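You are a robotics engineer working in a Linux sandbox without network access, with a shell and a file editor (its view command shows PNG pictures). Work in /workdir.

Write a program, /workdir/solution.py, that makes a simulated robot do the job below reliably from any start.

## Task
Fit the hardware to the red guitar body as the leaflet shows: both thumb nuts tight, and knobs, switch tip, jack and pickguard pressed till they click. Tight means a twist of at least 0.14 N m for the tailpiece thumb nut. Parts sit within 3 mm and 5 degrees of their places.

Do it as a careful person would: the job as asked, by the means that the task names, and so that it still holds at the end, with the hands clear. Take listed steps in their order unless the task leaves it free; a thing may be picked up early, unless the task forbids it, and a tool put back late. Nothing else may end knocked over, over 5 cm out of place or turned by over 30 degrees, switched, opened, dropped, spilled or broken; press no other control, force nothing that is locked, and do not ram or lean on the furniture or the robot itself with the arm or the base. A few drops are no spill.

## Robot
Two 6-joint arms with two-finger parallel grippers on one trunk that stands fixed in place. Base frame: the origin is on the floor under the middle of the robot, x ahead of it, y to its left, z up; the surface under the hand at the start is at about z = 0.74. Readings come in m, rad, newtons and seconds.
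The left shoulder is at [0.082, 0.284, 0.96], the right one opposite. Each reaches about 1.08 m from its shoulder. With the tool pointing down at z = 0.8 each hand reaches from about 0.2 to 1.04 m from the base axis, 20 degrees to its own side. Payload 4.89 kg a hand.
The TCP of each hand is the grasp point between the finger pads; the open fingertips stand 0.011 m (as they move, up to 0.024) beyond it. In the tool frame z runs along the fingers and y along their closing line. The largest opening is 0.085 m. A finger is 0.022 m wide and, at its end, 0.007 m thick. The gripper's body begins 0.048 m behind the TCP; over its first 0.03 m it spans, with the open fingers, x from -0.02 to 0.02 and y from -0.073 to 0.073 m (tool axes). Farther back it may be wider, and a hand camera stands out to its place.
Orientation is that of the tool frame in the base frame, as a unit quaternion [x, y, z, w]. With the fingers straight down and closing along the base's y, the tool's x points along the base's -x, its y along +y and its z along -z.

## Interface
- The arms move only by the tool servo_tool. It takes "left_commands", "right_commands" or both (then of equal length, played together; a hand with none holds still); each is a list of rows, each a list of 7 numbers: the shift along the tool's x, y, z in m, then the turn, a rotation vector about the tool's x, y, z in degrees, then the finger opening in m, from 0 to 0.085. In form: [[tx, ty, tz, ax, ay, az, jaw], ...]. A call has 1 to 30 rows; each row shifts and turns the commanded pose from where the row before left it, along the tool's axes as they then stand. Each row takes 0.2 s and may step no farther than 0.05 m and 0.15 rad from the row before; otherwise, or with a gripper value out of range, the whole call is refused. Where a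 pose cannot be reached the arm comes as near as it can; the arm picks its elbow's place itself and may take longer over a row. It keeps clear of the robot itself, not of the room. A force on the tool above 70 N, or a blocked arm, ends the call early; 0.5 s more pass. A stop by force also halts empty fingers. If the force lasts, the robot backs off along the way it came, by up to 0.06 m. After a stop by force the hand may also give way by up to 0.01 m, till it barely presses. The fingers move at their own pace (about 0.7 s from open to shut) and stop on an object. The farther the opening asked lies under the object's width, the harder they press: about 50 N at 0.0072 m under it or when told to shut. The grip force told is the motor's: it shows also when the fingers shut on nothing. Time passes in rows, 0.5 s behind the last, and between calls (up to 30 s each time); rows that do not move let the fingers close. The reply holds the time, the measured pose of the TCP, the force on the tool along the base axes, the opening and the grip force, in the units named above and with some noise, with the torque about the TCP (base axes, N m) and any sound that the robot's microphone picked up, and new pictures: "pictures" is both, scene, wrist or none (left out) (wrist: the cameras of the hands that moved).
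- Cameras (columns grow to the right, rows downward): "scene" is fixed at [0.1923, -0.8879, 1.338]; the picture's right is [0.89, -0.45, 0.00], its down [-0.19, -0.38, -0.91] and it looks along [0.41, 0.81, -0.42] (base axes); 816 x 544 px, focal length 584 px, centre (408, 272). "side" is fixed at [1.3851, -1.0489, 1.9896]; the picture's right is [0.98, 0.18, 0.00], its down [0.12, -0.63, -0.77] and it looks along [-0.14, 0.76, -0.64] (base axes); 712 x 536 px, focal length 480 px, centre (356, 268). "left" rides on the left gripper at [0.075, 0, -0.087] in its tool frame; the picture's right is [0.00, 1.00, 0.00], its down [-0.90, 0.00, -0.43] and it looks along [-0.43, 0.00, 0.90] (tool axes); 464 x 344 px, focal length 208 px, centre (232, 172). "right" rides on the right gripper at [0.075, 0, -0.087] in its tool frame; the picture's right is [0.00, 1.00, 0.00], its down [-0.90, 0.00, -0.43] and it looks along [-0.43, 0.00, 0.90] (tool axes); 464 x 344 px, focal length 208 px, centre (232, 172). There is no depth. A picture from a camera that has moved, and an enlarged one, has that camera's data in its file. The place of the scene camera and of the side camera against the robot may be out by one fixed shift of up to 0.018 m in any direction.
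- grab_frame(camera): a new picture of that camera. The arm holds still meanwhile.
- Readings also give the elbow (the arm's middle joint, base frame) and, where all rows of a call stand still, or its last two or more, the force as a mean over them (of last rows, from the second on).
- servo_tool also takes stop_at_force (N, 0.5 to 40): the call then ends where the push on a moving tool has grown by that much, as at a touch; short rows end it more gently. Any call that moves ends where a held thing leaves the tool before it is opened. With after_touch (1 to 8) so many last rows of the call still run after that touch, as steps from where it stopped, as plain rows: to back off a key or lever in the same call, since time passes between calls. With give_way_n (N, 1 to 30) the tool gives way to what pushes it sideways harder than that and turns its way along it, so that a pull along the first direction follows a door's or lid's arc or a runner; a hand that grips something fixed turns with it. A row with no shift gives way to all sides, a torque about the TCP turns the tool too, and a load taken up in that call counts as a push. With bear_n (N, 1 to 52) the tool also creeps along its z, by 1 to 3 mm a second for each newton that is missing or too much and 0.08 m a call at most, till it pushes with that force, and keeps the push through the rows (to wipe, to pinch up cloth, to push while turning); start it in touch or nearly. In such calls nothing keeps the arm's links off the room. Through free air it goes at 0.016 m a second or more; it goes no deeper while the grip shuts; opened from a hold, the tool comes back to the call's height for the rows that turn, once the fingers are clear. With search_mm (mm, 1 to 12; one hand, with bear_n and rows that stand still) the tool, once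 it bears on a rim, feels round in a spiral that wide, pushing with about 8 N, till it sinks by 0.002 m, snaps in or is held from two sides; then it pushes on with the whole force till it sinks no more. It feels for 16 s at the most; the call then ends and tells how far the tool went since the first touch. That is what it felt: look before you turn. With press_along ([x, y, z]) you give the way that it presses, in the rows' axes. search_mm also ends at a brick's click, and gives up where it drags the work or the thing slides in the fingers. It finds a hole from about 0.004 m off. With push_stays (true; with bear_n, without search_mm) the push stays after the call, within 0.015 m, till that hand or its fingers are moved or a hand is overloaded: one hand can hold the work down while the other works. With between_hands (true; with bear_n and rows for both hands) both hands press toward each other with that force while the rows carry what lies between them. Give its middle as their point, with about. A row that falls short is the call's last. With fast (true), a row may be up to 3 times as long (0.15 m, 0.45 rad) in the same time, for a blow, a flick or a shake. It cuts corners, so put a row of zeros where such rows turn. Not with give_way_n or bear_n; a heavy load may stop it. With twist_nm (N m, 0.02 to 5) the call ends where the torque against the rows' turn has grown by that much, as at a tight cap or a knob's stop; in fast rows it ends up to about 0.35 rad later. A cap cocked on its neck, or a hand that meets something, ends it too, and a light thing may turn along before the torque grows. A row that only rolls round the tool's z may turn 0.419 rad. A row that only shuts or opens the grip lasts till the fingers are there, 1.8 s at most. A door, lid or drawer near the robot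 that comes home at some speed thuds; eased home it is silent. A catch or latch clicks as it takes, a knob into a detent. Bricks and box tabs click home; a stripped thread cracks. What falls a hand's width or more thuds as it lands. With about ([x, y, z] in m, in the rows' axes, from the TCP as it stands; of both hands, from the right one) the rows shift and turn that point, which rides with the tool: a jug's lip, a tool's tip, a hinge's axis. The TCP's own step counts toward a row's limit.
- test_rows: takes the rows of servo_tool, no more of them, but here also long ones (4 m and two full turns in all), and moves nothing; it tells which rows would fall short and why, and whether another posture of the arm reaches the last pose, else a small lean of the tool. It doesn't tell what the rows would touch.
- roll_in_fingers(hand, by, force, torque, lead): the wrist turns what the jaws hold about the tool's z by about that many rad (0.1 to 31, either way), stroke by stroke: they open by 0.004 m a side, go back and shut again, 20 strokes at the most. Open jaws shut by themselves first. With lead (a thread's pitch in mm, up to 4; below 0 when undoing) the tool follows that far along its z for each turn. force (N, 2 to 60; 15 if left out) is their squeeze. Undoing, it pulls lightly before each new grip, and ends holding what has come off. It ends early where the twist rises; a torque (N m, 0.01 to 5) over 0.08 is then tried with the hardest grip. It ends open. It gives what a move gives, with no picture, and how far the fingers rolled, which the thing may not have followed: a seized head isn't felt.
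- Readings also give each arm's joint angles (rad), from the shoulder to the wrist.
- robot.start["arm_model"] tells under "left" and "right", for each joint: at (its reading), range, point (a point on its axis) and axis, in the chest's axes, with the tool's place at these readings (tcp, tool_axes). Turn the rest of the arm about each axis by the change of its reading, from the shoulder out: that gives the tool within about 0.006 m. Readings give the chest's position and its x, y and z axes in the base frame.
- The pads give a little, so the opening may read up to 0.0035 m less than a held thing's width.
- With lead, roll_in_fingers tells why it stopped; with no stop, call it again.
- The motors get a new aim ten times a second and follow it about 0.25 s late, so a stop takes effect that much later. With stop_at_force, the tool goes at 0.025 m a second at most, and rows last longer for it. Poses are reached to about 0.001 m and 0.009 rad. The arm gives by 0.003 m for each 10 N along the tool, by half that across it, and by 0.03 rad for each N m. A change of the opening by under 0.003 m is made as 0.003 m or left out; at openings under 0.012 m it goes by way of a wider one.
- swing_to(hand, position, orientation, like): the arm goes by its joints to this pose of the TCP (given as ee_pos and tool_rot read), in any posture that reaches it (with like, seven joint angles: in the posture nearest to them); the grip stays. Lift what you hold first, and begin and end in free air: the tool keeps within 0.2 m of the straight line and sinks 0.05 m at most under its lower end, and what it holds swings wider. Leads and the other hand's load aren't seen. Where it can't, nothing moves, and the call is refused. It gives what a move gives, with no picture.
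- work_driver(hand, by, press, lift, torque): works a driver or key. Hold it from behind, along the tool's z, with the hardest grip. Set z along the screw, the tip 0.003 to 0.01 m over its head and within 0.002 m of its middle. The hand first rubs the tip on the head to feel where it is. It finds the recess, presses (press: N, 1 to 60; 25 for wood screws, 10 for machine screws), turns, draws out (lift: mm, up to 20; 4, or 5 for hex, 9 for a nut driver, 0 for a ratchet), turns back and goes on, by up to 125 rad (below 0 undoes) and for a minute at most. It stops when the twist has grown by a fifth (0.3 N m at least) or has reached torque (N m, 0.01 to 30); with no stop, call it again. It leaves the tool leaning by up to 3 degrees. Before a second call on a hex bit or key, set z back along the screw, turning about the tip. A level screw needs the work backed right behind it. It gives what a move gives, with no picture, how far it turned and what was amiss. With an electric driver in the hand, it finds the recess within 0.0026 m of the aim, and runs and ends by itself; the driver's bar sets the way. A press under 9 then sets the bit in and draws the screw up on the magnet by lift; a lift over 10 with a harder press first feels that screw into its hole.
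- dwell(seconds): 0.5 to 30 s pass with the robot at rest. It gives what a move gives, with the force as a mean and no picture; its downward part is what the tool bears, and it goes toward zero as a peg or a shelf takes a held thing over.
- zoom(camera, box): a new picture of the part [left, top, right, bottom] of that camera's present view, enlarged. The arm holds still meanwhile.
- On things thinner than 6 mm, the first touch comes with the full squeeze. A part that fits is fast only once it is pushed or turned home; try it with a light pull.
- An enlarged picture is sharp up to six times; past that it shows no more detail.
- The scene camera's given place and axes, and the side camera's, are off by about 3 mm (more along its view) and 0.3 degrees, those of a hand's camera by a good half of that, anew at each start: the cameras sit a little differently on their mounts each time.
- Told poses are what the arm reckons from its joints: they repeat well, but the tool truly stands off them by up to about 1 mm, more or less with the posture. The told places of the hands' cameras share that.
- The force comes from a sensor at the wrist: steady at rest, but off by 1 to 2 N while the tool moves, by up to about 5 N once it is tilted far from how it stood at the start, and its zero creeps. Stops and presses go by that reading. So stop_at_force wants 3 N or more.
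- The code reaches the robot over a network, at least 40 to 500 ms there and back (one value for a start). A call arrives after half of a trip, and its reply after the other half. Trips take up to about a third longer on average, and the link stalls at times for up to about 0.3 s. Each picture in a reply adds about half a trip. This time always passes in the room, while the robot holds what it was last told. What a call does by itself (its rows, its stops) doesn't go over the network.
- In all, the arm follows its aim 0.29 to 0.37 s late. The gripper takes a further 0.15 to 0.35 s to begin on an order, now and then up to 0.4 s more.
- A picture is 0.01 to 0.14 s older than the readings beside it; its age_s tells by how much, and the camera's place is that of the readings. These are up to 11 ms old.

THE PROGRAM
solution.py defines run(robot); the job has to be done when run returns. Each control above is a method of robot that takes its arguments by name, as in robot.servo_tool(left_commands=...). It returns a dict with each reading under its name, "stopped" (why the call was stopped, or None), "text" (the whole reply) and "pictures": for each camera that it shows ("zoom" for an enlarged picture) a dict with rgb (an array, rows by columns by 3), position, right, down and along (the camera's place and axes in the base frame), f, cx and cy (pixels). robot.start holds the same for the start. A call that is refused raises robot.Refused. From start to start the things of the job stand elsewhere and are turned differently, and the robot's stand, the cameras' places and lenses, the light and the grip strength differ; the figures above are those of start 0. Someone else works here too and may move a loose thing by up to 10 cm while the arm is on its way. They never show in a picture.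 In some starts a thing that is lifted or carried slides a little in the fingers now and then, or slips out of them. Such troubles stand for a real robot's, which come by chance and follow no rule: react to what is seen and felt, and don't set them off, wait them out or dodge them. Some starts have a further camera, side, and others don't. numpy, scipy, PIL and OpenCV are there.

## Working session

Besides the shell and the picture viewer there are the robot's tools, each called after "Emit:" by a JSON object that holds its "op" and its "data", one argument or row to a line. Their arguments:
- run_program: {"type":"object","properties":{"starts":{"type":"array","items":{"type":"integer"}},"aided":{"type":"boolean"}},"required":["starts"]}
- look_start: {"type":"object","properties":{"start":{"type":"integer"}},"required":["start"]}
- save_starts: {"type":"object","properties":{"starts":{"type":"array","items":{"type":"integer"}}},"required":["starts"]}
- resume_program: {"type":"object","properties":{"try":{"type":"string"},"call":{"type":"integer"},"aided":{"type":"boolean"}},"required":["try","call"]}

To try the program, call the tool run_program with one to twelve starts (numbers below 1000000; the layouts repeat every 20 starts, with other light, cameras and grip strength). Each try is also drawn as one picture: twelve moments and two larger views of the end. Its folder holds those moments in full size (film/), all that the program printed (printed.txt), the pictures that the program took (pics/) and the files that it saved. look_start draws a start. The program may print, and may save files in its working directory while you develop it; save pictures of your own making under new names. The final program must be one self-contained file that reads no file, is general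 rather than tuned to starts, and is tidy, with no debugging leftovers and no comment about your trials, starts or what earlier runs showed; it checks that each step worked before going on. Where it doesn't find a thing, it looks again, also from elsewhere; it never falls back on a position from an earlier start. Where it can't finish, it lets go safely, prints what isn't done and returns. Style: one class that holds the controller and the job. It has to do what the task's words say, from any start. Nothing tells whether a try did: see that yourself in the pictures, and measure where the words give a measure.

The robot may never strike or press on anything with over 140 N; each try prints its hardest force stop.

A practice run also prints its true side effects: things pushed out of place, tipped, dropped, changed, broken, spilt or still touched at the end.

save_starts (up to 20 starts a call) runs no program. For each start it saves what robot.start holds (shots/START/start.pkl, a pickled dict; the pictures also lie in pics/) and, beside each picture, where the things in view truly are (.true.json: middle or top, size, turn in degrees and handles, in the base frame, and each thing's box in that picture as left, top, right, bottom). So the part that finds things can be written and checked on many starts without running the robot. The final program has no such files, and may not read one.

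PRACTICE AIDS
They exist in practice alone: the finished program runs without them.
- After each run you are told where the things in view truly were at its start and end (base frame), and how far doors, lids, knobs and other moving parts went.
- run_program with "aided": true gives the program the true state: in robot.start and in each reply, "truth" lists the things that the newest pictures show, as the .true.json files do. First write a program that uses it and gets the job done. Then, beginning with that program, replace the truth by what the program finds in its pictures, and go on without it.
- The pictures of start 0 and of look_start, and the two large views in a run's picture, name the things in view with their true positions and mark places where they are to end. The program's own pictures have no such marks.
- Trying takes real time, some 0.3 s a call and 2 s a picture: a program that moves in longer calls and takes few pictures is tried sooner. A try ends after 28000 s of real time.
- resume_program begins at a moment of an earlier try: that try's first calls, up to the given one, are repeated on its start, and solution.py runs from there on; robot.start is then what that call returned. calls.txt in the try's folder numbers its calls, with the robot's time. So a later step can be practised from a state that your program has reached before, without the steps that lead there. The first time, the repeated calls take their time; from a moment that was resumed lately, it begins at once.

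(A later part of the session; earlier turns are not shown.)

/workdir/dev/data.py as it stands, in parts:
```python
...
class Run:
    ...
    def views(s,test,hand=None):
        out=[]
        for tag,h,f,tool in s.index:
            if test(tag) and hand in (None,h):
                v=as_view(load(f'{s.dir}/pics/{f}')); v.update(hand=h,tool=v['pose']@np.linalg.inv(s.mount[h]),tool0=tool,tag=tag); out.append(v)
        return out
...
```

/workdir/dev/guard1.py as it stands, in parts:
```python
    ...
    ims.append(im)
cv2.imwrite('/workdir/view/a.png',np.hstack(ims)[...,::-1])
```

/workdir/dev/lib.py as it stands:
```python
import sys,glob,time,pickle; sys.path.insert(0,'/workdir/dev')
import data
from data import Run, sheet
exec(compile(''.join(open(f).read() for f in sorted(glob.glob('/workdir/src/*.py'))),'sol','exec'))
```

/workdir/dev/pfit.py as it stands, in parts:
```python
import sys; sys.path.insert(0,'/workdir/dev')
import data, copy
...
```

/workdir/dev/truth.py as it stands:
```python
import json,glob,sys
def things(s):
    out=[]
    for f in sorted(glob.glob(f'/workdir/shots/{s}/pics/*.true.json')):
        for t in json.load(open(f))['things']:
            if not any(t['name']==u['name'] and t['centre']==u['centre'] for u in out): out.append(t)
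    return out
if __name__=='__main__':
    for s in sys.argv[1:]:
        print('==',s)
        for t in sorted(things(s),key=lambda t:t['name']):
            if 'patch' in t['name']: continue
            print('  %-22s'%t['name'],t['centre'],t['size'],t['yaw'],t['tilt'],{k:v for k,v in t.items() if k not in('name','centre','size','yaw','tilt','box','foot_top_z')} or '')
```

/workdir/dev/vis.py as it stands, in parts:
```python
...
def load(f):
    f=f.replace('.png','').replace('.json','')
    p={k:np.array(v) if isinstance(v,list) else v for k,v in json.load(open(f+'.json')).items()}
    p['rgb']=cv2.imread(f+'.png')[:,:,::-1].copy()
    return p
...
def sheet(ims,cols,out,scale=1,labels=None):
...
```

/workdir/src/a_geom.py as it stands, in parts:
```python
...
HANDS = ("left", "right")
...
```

```bash
cd /workdir && cat > /tmp/lf.py <<'E'
import sys; sys.path.insert(0,'/workdir/dev')
from vis import *
import json
ims=[]
for s in range(20):
    f=glob.glob(f'/workdir/shots/{s}/pics/*scene.true.json')[0]
    T=json.load(open(f))['things']
    t=[t for t in T if 'leaflet' in t['name'] or 'stand' in t['name']]
    p=load(f.replace('.true.json',''))
    if not t: print(s,'none',[x['name'] for x in T]); continue
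    b=t[0]['box']; l,tp,r,bt=[int(x) for x in b]
    im=p['rgb'][max(tp,0):bt,max(l,0):r]
    ims.append(cv2.resize(im,(380,340),interpolation=cv2.INTER_CUBIC))
    print(s,t[0]['centre'],t[0]['size'],t[0]['yaw'],b)
sheet(ims,5,'/workdir/view/a.png')
E
python3 /tmp/lf.py
```

```text
0 none ['cream bar pickup', 'black bar pickup', 'six-saddle bridge', 'stop tailpiece', 'control plate', 'amber control knob', 'amber control knob', 'amber control knob', 'tailpiece thumb nut', 'tailpiece thumb nut', 'switch tip', 'output jack cup', 'raised pickguard', 'blue patch plug', 'blue patch plug', 'red patch plug']
1 none ['cream bar pickup', 'black bar pickup', 'six-saddle bridge', 'stop tailpiece', 'control plate', 'amber control knob', 'amber control knob', 'amber control knob', 'tailpiece thumb nut', 'tailpiece thumb nut', 'switch tip', 'output jack cup', 'raised pickguard', 'blue patch plug', 'blue patch plug', 'red patch plug']
2 none ['cream bar pickup', 'black bar pickup', 'six-saddle bridge', 'stop tailpiece', 'control plate', 'amber control knob', 'amber control knob', 'amber control knob', 'tailpiece thumb nut', 'tailpiece thumb nut', 'switch tip', 'output jack cup', 'raised pickguard', 'yellow patch plug', 'yellow patch plug', 'guitar work board']
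3 none ['cream bar pickup', 'black bar pickup', 'six-saddle bridge', 'stop tailpiece', 'control plate', 'amber control knob', 'amber control knob', 'amber control knob', 'tailpiece thumb nut', 'tailpiece thumb nut', 'switch tip', 'output jack cup', 'raised pickguard', 'half-size guitar body', 'guitar work board', 'blue patch plug']
4 none ['cream bar pickup', 'black bar pickup', 'six-saddle bridge', 'stop tailpiece', 'control plate', 'amber control knob', 'amber control knob', 'amber control knob', 'tailpiece thumb nut', 'tailpiece thumb nut', 'switch tip', 'output jack cup', 'raised pickguard', 'yellow patch plug', 'half-size guitar body', 'guitar work board']
5 none ['cream bar pickup', 'black bar pickup', 'six-saddle bridge', 'stop tailpiece', 'control plate', 'amber control knob', 'amber control knob', 'amber control knob', 'tailpiece thumb nut', 'tailpiece thumb nut', 'switch tip', 'output jack cup', 'raised pickguard']
6 none ['cream bar pickup', 'black bar pickup', 'six-saddle bridge', 'stop tailpiece', 'control plate', 'amber control knob', 'amber control knob', 'amber control knob', 'tailpiece thumb nut', 'tailpiece thumb nut', 'switch tip', 'output jack cup', 'raised pickguard', 'half-size guitar body', 'guitar work board', 'blue patch plug']
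7 none ['cream bar pickup', 'black bar pickup', 'six-saddle bridge', 'stop tailpiece', 'control plate', 'amber control knob', 'amber control knob', 'amber control knob', 'tailpiece thumb nut', 'tailpiece thumb nut', 'switch tip', 'output jack cup', 'raised pickguard', 'half-size guitar body', 'guitar work board', 'blue patch plug']
8 none ['cream bar pickup', 'black bar pickup', 'six-saddle bridge', 'stop tailpiece', 'control plate', 'amber control knob', 'amber control knob', 'amber control knob', 'tailpiece thumb nut', 'tailpiece thumb nut', 'switch tip', 'output jack cup', 'raised pickguard', 'blue patch plug', 'blue patch plug', 'red patch plug']
9 none ['cream bar pickup', 'black bar pickup', 'six-saddle bridge', 'stop tailpiece', 'control plate', 'amber control knob', 'amber control knob', 'amber control knob', 'tailpiece thumb nut', 'tailpiece thumb nut', 'switch tip', 'output jack cup', 'raised pickguard', 'yellow patch plug', 'guitar work board', 'half-size guitar body']
10 none ['cream bar pickup', 'black bar pickup', 'six-saddle bridge', 'stop tailpiece', 'control plate', 'amber control knob', 'amber control knob', 'amber control knob', 'tailpiece thumb nut', 'tailpiece thumb nut', 'switch tip', 'output jack cup', 'raised pickguard', 'half-size guitar body', 'guitar work board', 'blue patch plug']
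11 none ['cream bar pickup', 'black bar pickup', 'six-saddle bridge', 'stop tailpiece', 'control plate', 'amber control knob', 'amber control knob', 'amber control knob', 'tailpiece thumb nut', 'tailpiece thumb nut', 'switch tip', 'output jack cup', 'raised pickguard', 'guitar work board', 'half-size guitar body', 'yellow patch plug']
12 none ['cream bar pickup', 'black bar pickup', 'six-saddle bridge', 'stop tailpiece', 'control plate', 'amber control knob', 'amber control knob', 'amber control knob', 'tailpiece thumb nut', 'tailpiece thumb nut', 'switch tip', 'output jack cup', 'raised pickguard', 'half-size guitar body', 'guitar work board']
13 none ['cream bar pickup', 'black bar pickup', 'six-saddle bridge', 'stop tailpiece', 'control plate', 'amber control knob', 'amber control knob', 'amber control knob', 'tailpiece thumb nut', 'tailpiece thumb nut', 'switch tip', 'output jack cup', 'raised pickguard', 'guitar work board', 'half-size guitar body', 'blue patch plug']
14 none ['cream bar pickup', 'black bar pickup', 'six-saddle bridge', 'stop tailpiece', 'control plate', 'amber control knob', 'amber control knob', 'amber control knob', 'tailpiece thumb nut', 'tailpiece thumb nut', 'switch tip', 'output jack cup', 'raised pickguard', 'guitar work board', 'half-size guitar body', 'blue patch plug']
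15 none ['cream bar pickup', 'black bar pickup', 'six-saddle bridge', 'stop tailpiece', 'control plate', 'amber control knob', 'amber control knob', 'amber control knob', 'tailpiece thumb nut', 'tailpiece thumb nut', 'switch tip', 'output jack cup', 'raised pickguard', 'yellow patch plug', 'yellow patch plug', 'half-size guitar body']
16 none ['cream bar pickup', 'black bar pickup', 'six-saddle bridge', 'stop tailpiece', 'control plate', 'amber control knob', 'amber control knob', 'amber control knob', 'tailpiece thumb nut', 'tailpiece thumb nut', 'switch tip', 'output jack cup', 'raised pickguard', 'guitar work board', 'blue patch plug', 'half-size guitar body']
17 none ['cream bar pickup', 'black bar pickup', 'six-saddle bridge', 'stop tailpiece', 'control plate', 'amber control knob', 'amber control knob', 'amber control knob', 'tailpiece thumb nut', 'tailpiece thumb nut', 'switch tip', 'output jack cup', 'raised pickguard', 'blue patch plug', 'blue patch plug', 'red patch plug']
18 none ['cream bar pickup', 'black bar pickup', 'six-saddle bridge', 'stop tailpiece', 'control plate', 'amber control knob', 'amber control knob', 'amber control knob', 'tailpiece thumb nut', 'tailpiece thumb nut', 'switch tip', 'output jack cup', 'raised pickguard', 'blue patch plug', 'blue patch plug', 'red patch plug']
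19 none ['cream bar pickup', 'black bar pickup', 'six-saddle bridge', 'stop tailpiece', 'control plate', 'amber control knob', 'amber control knob', 'amber control knob', 'tailpiece thumb nut', 'tailpiece thumb nut', 'switch tip', 'output jack cup', 'raised pickguard', 'blue patch plug', 'blue patch plug', 'red patch plug']Traceback (most recent call last):
  File "/tmp/lf.py", line 15, in <module>
    sheet(ims,5,'/workdir/view/a.png')
    ~~~~~^^^^^^^^^^^^^^^^^^^^^^^^^^^^^
  File "/workdir/dev/vis.py", line 18, in sheet
    h=max(i.shape[0] for i in ims); w=max(i.shape[1] for i in ims)
ValueError: max() iterable argument is empty
```

```bash
cd /workdir && cat > /tmp/lf.py <<'E'
import sys; sys.path.insert(0,'/workdir/dev')
from vis import *
import json
ims=[]
for s in range(20):
    f=glob.glob(f'/workdir/shots/{s}/pics/*scene.png')[0]
    p=load(f); ims.append(p['rgb'])
sheet(ims,4,'/workdir/view/a.png',scale=0.6,labels=list(range(20)))
E
python3 /tmp/lf.py
```

```text
(no output)
```

View /workdir/view/a.png

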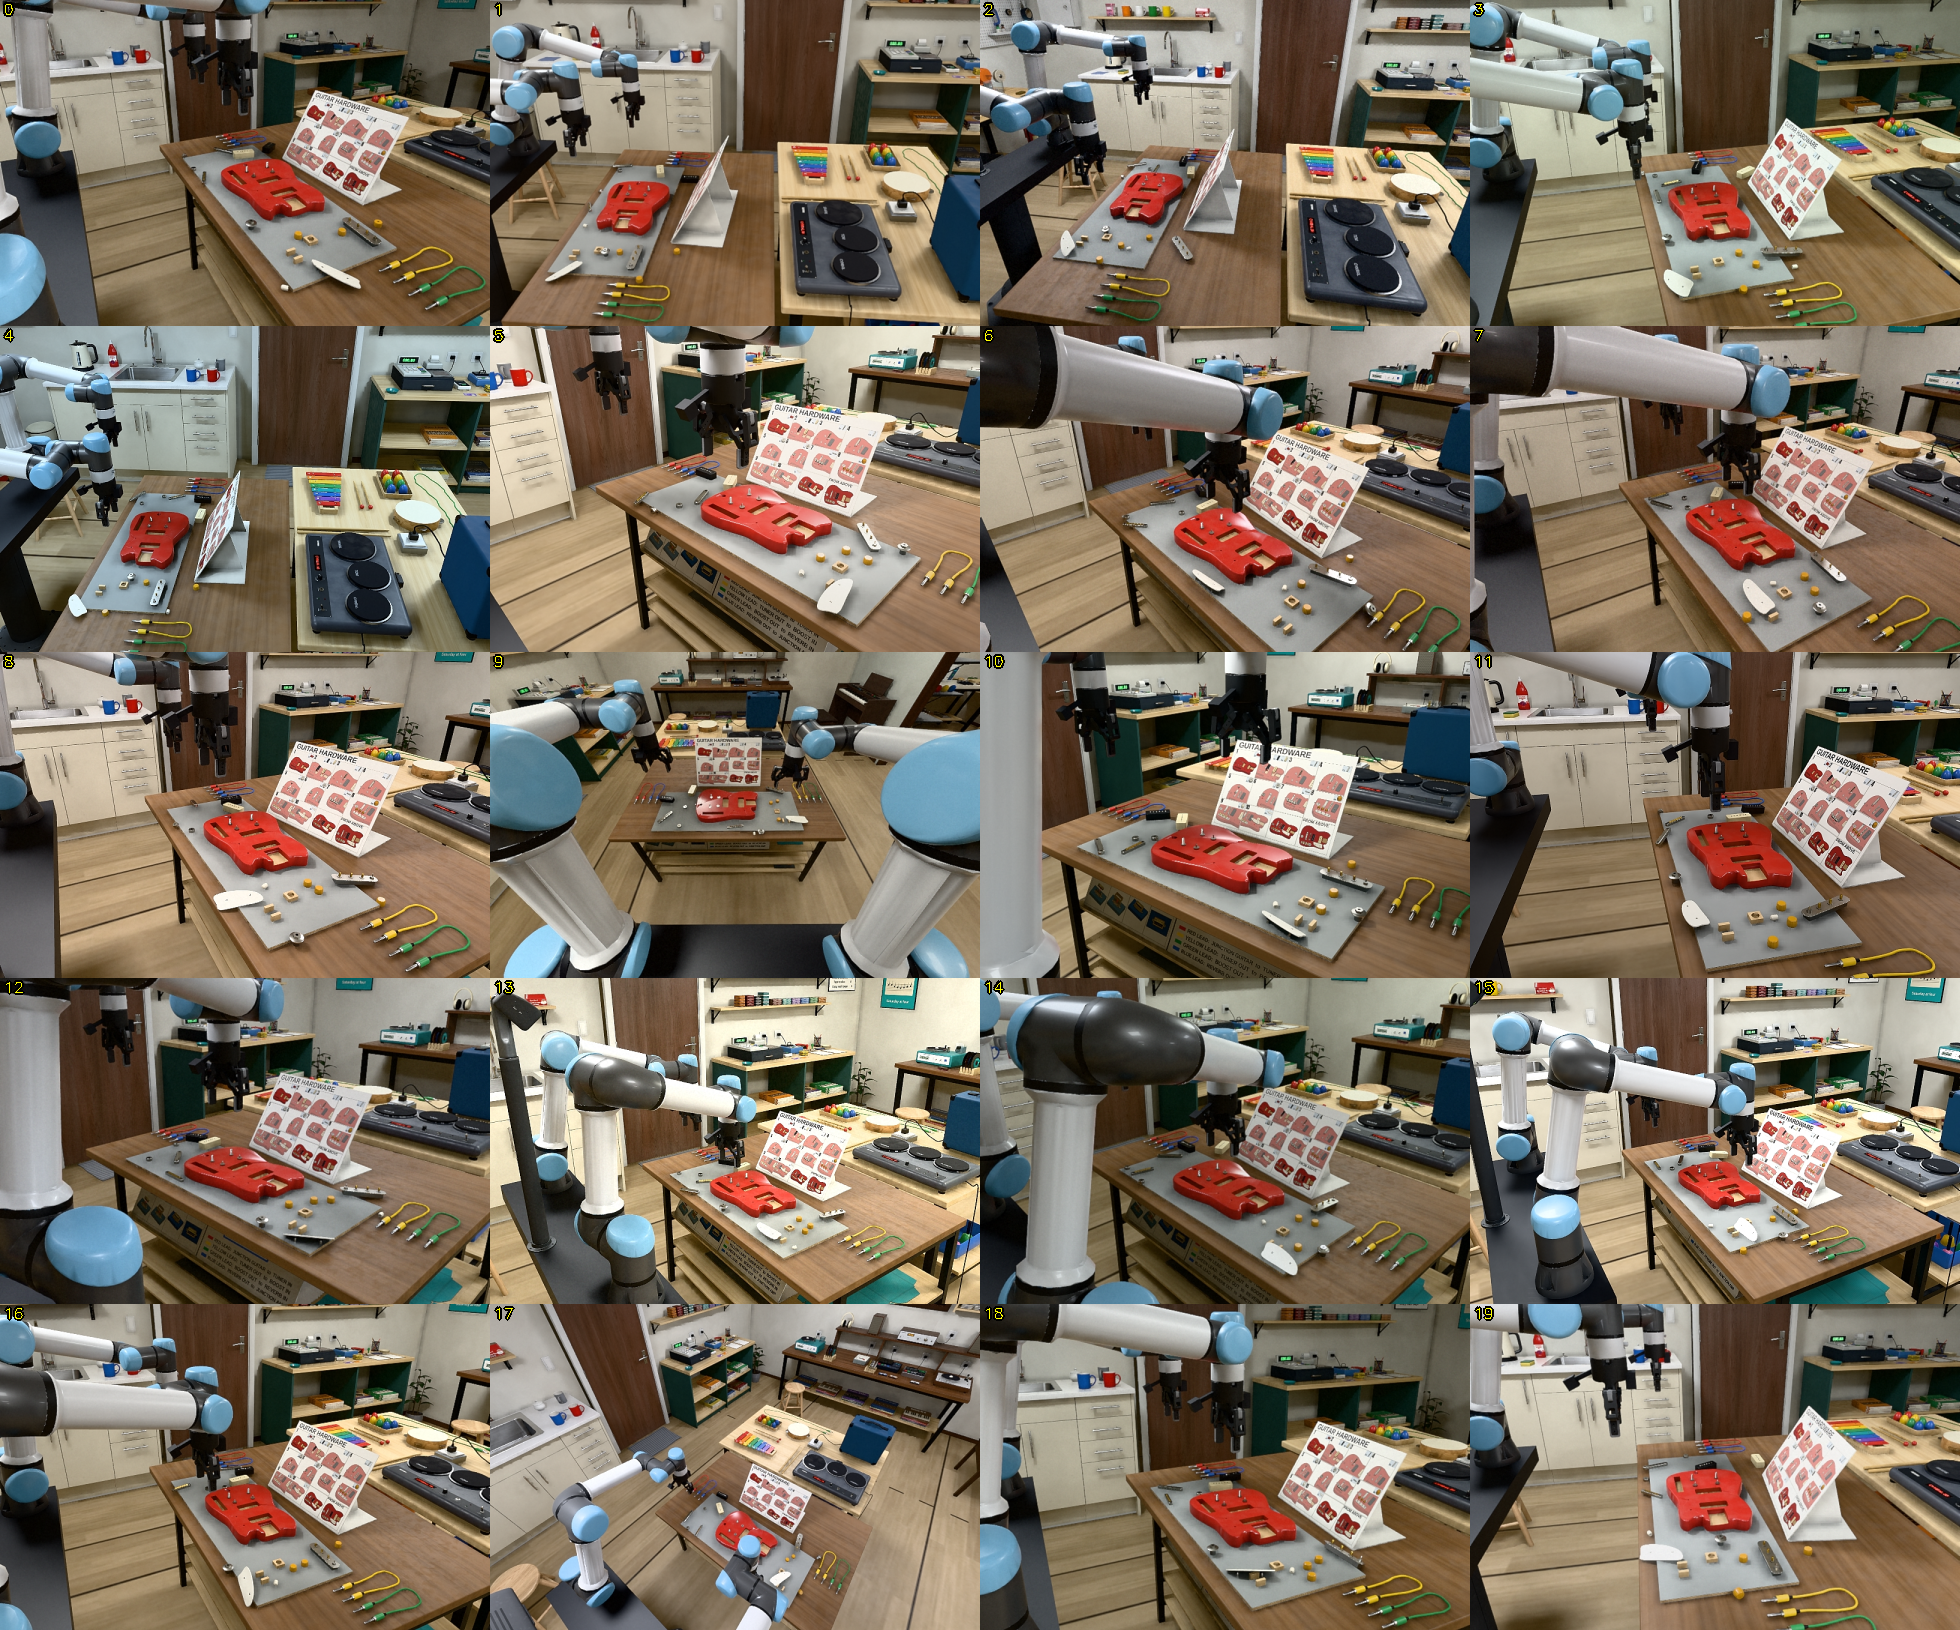

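```bash
cd /workdir && cat dev/collect.py | head -40; cat > /tmp/t1.py <<'E'
import sys; sys.path.insert(0,'/workdir/dev')
from lib import *
r=Run(23)
print([(t,h) for t,h,f,_ in r.index][:50])
ims=[]
for h in HANDS:
  for k in (1,3):
    vs=r.views(lambda t:t[0]=='tile' and t[1]==k,h)
    print(h,k,[(v['f'],v['centre']) for v in vs])
    a=[v['rgb'] for v in vs]
    ims.append(np.vstack([np.hstack(a[:2]),np.hstack(a[2:])]))
sheet(ims,2,'/workdir/view/a.png')
E
python3 /tmp/t1.py
```

```text
import pickle
def run(robot):
    j=Job(robot)
    T={}
    def note():
        for t in j.state.get('truth',[]):
            T[(t['name'],round(t['centre'][0],2),round(t['centre'][1],2))]=t
    note()
    park={h:frame([0.5,0.5*SIDE[h],1.05],pointing_down()) for h in HANDS}
    j.move('left',[frame([0.6,0.2,1.1],pointing_down())]); j.move('right',[park['right']]); j.grab('left','first'); note()
    b=[t for t in T.values() if 'body' in t['name']]
    if not b:
        j.move('left',[frame([0.65,0.05,1.05],pointing_down())]); j.grab('left','first'); note()
        b=[t for t in T.values() if 'body' in t['name']]
    B=np.array(b[0]['centre']); B[2]=0.789
    for h in HANDS:
        sg=SIDE[h]
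        for k,(yaw,tilt,dy) in enumerate(((0,-10,0.03),(0,20,0.05),(-80,-5,0.06),(80,0,0.06),(140,0,0.06))):
            R=pointing_down(yaw*sg,tilt); X=B+[-0.02,dy*sg*0.5,0]
            G=j.camera_at(h,X-0.27*(R@[-np.sin(0.2),0,np.cos(0.2)]),R)
            if j.move(h,[G]): j.zoom_on(h,X,0.22,('cal',k)); note()
        for k,(x,y,tilt) in enumerate(((-0.16,0.12,0),(-0.04,0.16,12),(-0.04,0.38,12),(-0.16,0.38,0))):
            G=j.camera_at(h,B+[x,y*sg,0.32],pointing_down(0,tilt))
            if j.move(h,[G]):
                j.grab(h,('frame',k)); note()
                for u in (81,228):
                    for v in (0,86): j.zoom(h,[u,v,u+155,v+115],('tile',k)); note()
        parts=[t for t in T.values() if t['centre'][1]*sg>(B[1]-0.07)*sg and not any(w in t['name'] for w in('patch','guitar')) and max(t['size'])<0.14]
        for t in sorted(parts,key=lambda t:t['centre'][0]):
            X=np.array(t['centre'])
            for k,off in enumerate(((-0.02,-0.02,0.19),(-0.07,0.09,0.17))):
                for back,tilt in ((0,0),(0.04,12),(0.08,25)):
                    G=j.camera_at(h,X+[off[0]-back,off[1]*sg,off[2]],pointing_down(0,tilt))
                    if j.solve(h,G) is not None: break
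                if j.move(h,[G]): j.zoom_on(h,X,max(t['size'])*1.1+0.03,('part',t['name'],tuple(t['centre']),k))
        j.move(h,[frame(j.tool(h)[:3,3]+[-0.05,0,0.05],j.tool(h)[:3,:3]),park[h]])
    pickle.dump(dict(index=j.index,truth=list(T.values()),mount=j.mount),open('index.pkl','wb'))
[('first', 'left'), (('cal', 1), 'left'), (('cal', 2), 'left'), (('cal', 3), 'left'), (('cal', 4), 'left'), (('frame', 0), 'left'), (('tile', 0), 'left'), (('tile', 0), 'left'), (('tile', 0), 'left'), (('tile', 0), 'left'), (('frame', 1), 'left'), (('tile', 1), 'left'), (('tile', 1), 'left'), (('tile', 1), 'left'), (('tile', 1), 'left'), (('frame', 2), 'left'), (('tile', 2), 'left'), (('tile', 2), 'left'), (('tile', 2), 'left'), (('tile', 2), 'left'), (('frame', 3), 'left'), (('tile', 3), 'left'), (('tile', 3), 'left'), (('tile', 3), 'left'), (('tile', 3), 'left'), (('part', 'tailpiece thumb nut', (0.595, 0.388, 0.75), 0), 'left'), (('part', 'tailpiece thumb nut', (0.595, 0.388, 0.75), 1), 'left'), (('part', 'stop tailpiece', (0.625, 0.16, 0.754), 0), 'left'), (('part', 'stop tailpiece', (0.625, 0.16, 0.754), 1), 'left'), (('part', 'tailpiece thumb nut', (0.64, 0.343, 0.754), 0), 'left'), (('part', 'tailpiece thumb nut', (0.64, 0.343, 0.754), 1), 'left'), (('part', 'six-saddle bridge', (0.694, 0.259, 0.755), 0), 'left'), (('part', 'six-saddle bridge', (0.694, 0.259, 0.755), 1), 'left'), (('part', 'black bar pickup', (0.822, 0.363, 0.761), 0), 'left'), (('part', 'black bar pickup', (0.822, 0.363, 0.761), 1), 'left'), (('part', 'cream bar pickup', (1.013, 0.284, 0.752), 0), 'left'), (('part', 'cream bar pickup', (1.013, 0.284, 0.752), 1), 'left'), (('cal', 1), 'right'), (('cal', 2), 'right'), (('cal', 3), 'right'), (('cal', 4), 'right'), (('frame', 0), 'right'), (('tile', 0), 'right'),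 (('tile', 0), 'right'), (('tile', 0), 'right'), (('tile', 0), 'right'), (('frame', 1), 'right'), (('tile', 1), 'right'), (('tile', 1), 'right'), (('tile', 1), 'right')]
left 1 [(621.4, array([451.9, 514.5])), (621.4, array([451.9, 257.3])), (621.4, array([ 12.1, 514.5])), (621.4, array([ 12.1, 257.3]))]
left 3 [(621.4, array([451.9, 514.5])), (621.4, array([451.9, 257.3])), (621.4, array([ 12.1, 514.5])), (621.4, array([ 12.1, 257.3]))]
right 1 [(621.4, array([451.9, 514.5])), (621.4, array([451.9, 257.3])), (621.4, array([ 12.1, 514.5])), (621.4, array([ 12.1, 257.3]))]
right 3 [(621.4, array([451.9, 514.5])), (621.4, array([451.9, 257.3])), (621.4, array([ 12.1, 514.5])), (621.4, array([ 12.1, 257.3]))]
```

View /workdir/view/a.png

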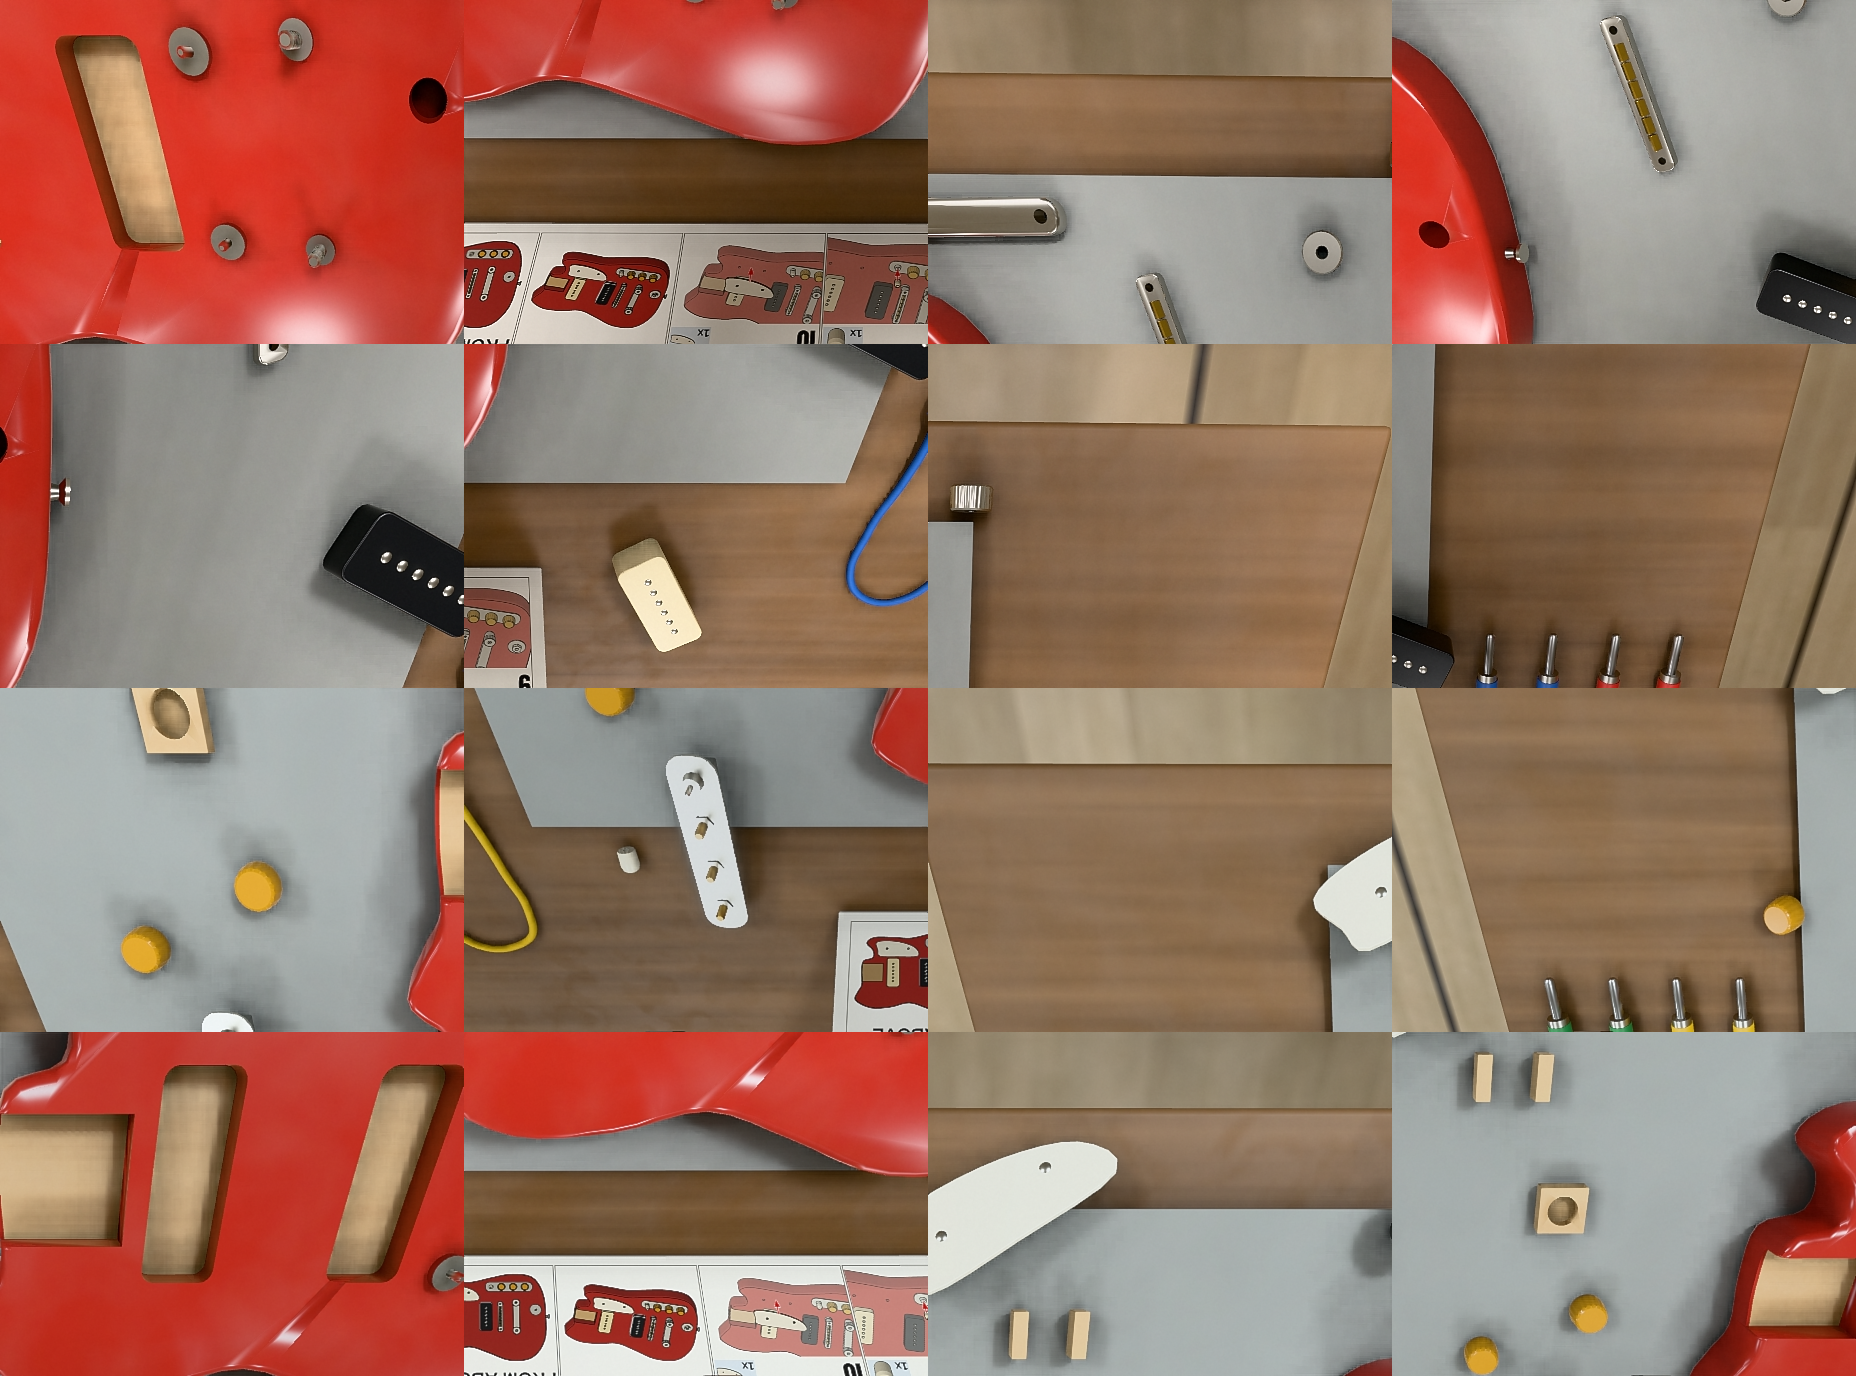

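```bash
cd /workdir && cat > /tmp/t2.py <<'E'
import sys; sys.path.insert(0,'/workdir/dev')
from lib import *
from truth import things
for s in range(20):
    st=pickle.load(open(f'/workdir/shots/{s}/start.pkl','rb'))
    print(s,np.round(st['left_ee_pos'],2),np.round(st['left_tool_rot'],2),np.round(st['right_ee_pos'],2),np.round(st['right_tool_rot'],2),np.round(st['chest position'],3),st['pictures']['left']['f'],st['pictures']['left']['rgb'].shape,st['pictures']['right']['f'])
r=Run(23)
for t in r.truth: print(t['name'],t['centre'],t['size'],t['yaw'],t['tilt'])
E
python3 /tmp/t2.py
```

```text
0 [0.63 0.37 1.06] [0. 1. 0. 0.] [ 0.54 -0.15  1.1 ] [0. 1. 0. 0.] [-0.    0.    0.96] 207.7 (344, 464, 3) 207.7
1 [0.67 0.33 1.  ] [0. 1. 0. 0.] [ 0.62 -0.16  1.09] [0. 1. 0. 0.] [-0.   -0.    0.96] 207.7 (344, 464, 3) 207.7
2 [0.61 0.35 1.08] [0. 1. 0. 0.] [ 0.68 -0.29  1.  ] [0. 1. 0. 0.] [-0.   -0.    0.96] 207.7 (344, 464, 3) 207.7
3 [0.6  0.24 1.01] [0. 1. 0. 0.] [ 0.53 -0.18  1.03] [0. 1. 0. 0.] [-0.    0.    0.96] 207.7 (344, 464, 3) 207.7
4 [0.52 0.21 1.08] [0. 1. 0. 0.] [ 0.68 -0.26  1.04] [0. 1. 0. 0.] [-0.   -0.    0.96] 207.7 (344, 464, 3) 207.7
5 [0.59 0.34 1.07] [-0.  1.  0. -0.] [ 0.54 -0.16  1.07] [-0.  1.  0.  0.] [ 0.   -0.    0.96] 207.7 (344, 464, 3) 207.7
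6 [0.65 0.31 1.05] [0. 1. 0. 0.] [ 0.58 -0.2   1.03] [0. 1. 0. 0.] [-0.   -0.    0.96] 207.7 (344, 464, 3) 207.7
7 [0.65 0.3  1.04] [0. 1. 0. 0.] [ 0.61 -0.18  1.03] [0. 1. 0. 0.] [-0.   -0.    0.96] 207.7 (344, 464, 3) 207.7
8 [0.58 0.3  1.02] [0. 1. 0. 0.] [ 0.52 -0.2   1.09] [0. 1. 0. 0.] [ 0.   -0.    0.96] 207.7 (344, 464, 3) 207.7
9 [0.66 0.32 1.08] [0. 1. 0. 0.] [ 0.64 -0.22  1.01] [0. 1. 0. 0.] [-0.   -0.    0.96] 207.7 (344, 464, 3) 207.7
10 [0.57 0.25 1.05] [0. 1. 0. 0.] [ 0.6  -0.18  1.1 ] [0. 1. 0. 0.] [-0.    0.    0.96] 207.7 (344, 464, 3) 207.7
11 [0.53 0.26 1.09] [0. 1. 0. 0.] [ 0.61 -0.21  1.01] [0. 1. 0. 0.] [-0.   -0.    0.96] 207.7 (344, 464, 3) 207.7
12 [0.52 0.31 1.1 ] [0. 1. 0. 0.] [ 0.54 -0.14  1.05] [0. 1. 0. 0.] [ 0.   -0.    0.96] 207.7 (344, 464, 3) 207.7
13 [0.59 0.19 1.02] [0. 1. 0. 0.] [ 0.53 -0.19  1.01] [0. 1. 0. 0.] [-0.   -0.    0.96] 207.7 (344, 464, 3) 207.7
14 [0.56 0.45 1.08] [ 0.  1.  0. -0.] [ 0.56 -0.08  1.02] [0. 1. 0. 0.] [ 0.   -0.    0.96] 207.7 (344, 464, 3) 207.7
15 [0.54 0.16 1.  ] [ 0.  1. -0. -0.] [ 0.64 -0.37  1.02] [ 0.  1. -0.  0.] [0.   0.   0.96] 207.7 (344, 464, 3) 207.7
16 [0.6  0.41 1.04] [0. 1. 0. 0.] [ 0.55 -0.11  1.04] [0. 1. 0. 0.] [-0.    0.    0.96] 207.7 (344, 464, 3) 207.7
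17 [0.7  0.33 1.03] [-0.  1.  0. -0.] [ 0.5  -0.25  1.08] [0. 1. 0. 0.] [0.   0.   0.96] 207.7 (344, 464, 3) 207.7
18 [0.63 0.34 1.03] [0. 1. 0. 0.] [ 0.59 -0.2   1.07] [ 0.  1.  0. -0.] [ 0.   -0.    0.96] 207.7 (344, 464, 3) 207.7
19 [0.66 0.42 1.05] [0. 1. 0. 0.] [ 0.54 -0.16  1.09] [0. 1. 0. 0.] [-0.    0.    0.96] 207.7 (344, 464, 3) 207.7
cream bar pickup [1.013, 0.284, 0.752] [0.034, 0.084, 0.025] -59.0 0
black bar pickup [0.822, 0.363, 0.761] [0.034, 0.084, 0.025] -23.0 0
six-saddle bridge [0.694, 0.259, 0.755] [0.013, 0.087, 0.013] -76.0 0
stop tailpiece [0.625, 0.16, 0.754] [0.018, 0.1, 0.011] 1.0 0
control plate [0.935, -0.294, 0.763] [0.132, 0.029, 0.031] 178.0 8
amber control knob [0.81, -0.265, 0.757] [0.022, 0.022, 0.016] -90.0 0
amber control knob [0.841, -0.332, 0.757] [0.022, 0.022, 0.016] 92.0 0
amber control knob [0.774, -0.421, 0.752] [0.022, 0.022, 0.016] 7.0 28
tailpiece thumb nut [0.64, 0.343, 0.754] [0.021, 0.021, 0.011] -77.0 0
tailpiece thumb nut [0.595, 0.388, 0.75] [0.021, 0.021, 0.011] 88.0 90
switch tip [0.951, -0.357, 0.746] [0.012, 0.012, 0.016] -90.0 90
output jack cup [0.613, -0.143, 0.762] [0.032, 0.032, 0.027] -90.0 0
raised pickguard [0.608, -0.357, 0.753] [0.121, 0.049, 0.017] -59.0 34
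guitar work board [0.765, -0.01, 0.752] [0.8, 0.32, 0.025] -90.0 0
half-size guitar body [0.784, -0.005, 0.779] [0.369, 0.255, 0.061] -90.0 0
guitar hardware leaflet [1.09, -0.01, 0.873] [0.42, 0.193, 0.265] -90.0 0
blue patch plug [0.855, 0.432, 0.747] [0.014, 0.014, 0.07] -90.0 90
blue patch plug [0.855, 0.474, 0.747] [0.014, 0.014, 0.07] -90.0 90
red patch plug [0.855, 0.516, 0.747] [0.014, 0.014, 0.07] -90.0 90
yellow patch plug [0.855, -0.452, 0.747] [0.014, 0.014, 0.07] -90.0 90
yellow patch plug [0.855, -0.494, 0.747] [0.014, 0.014, 0.07] -90.0 90
green patch plug [0.855, -0.536, 0.747] [0.014, 0.014, 0.07] -90.0 90
```

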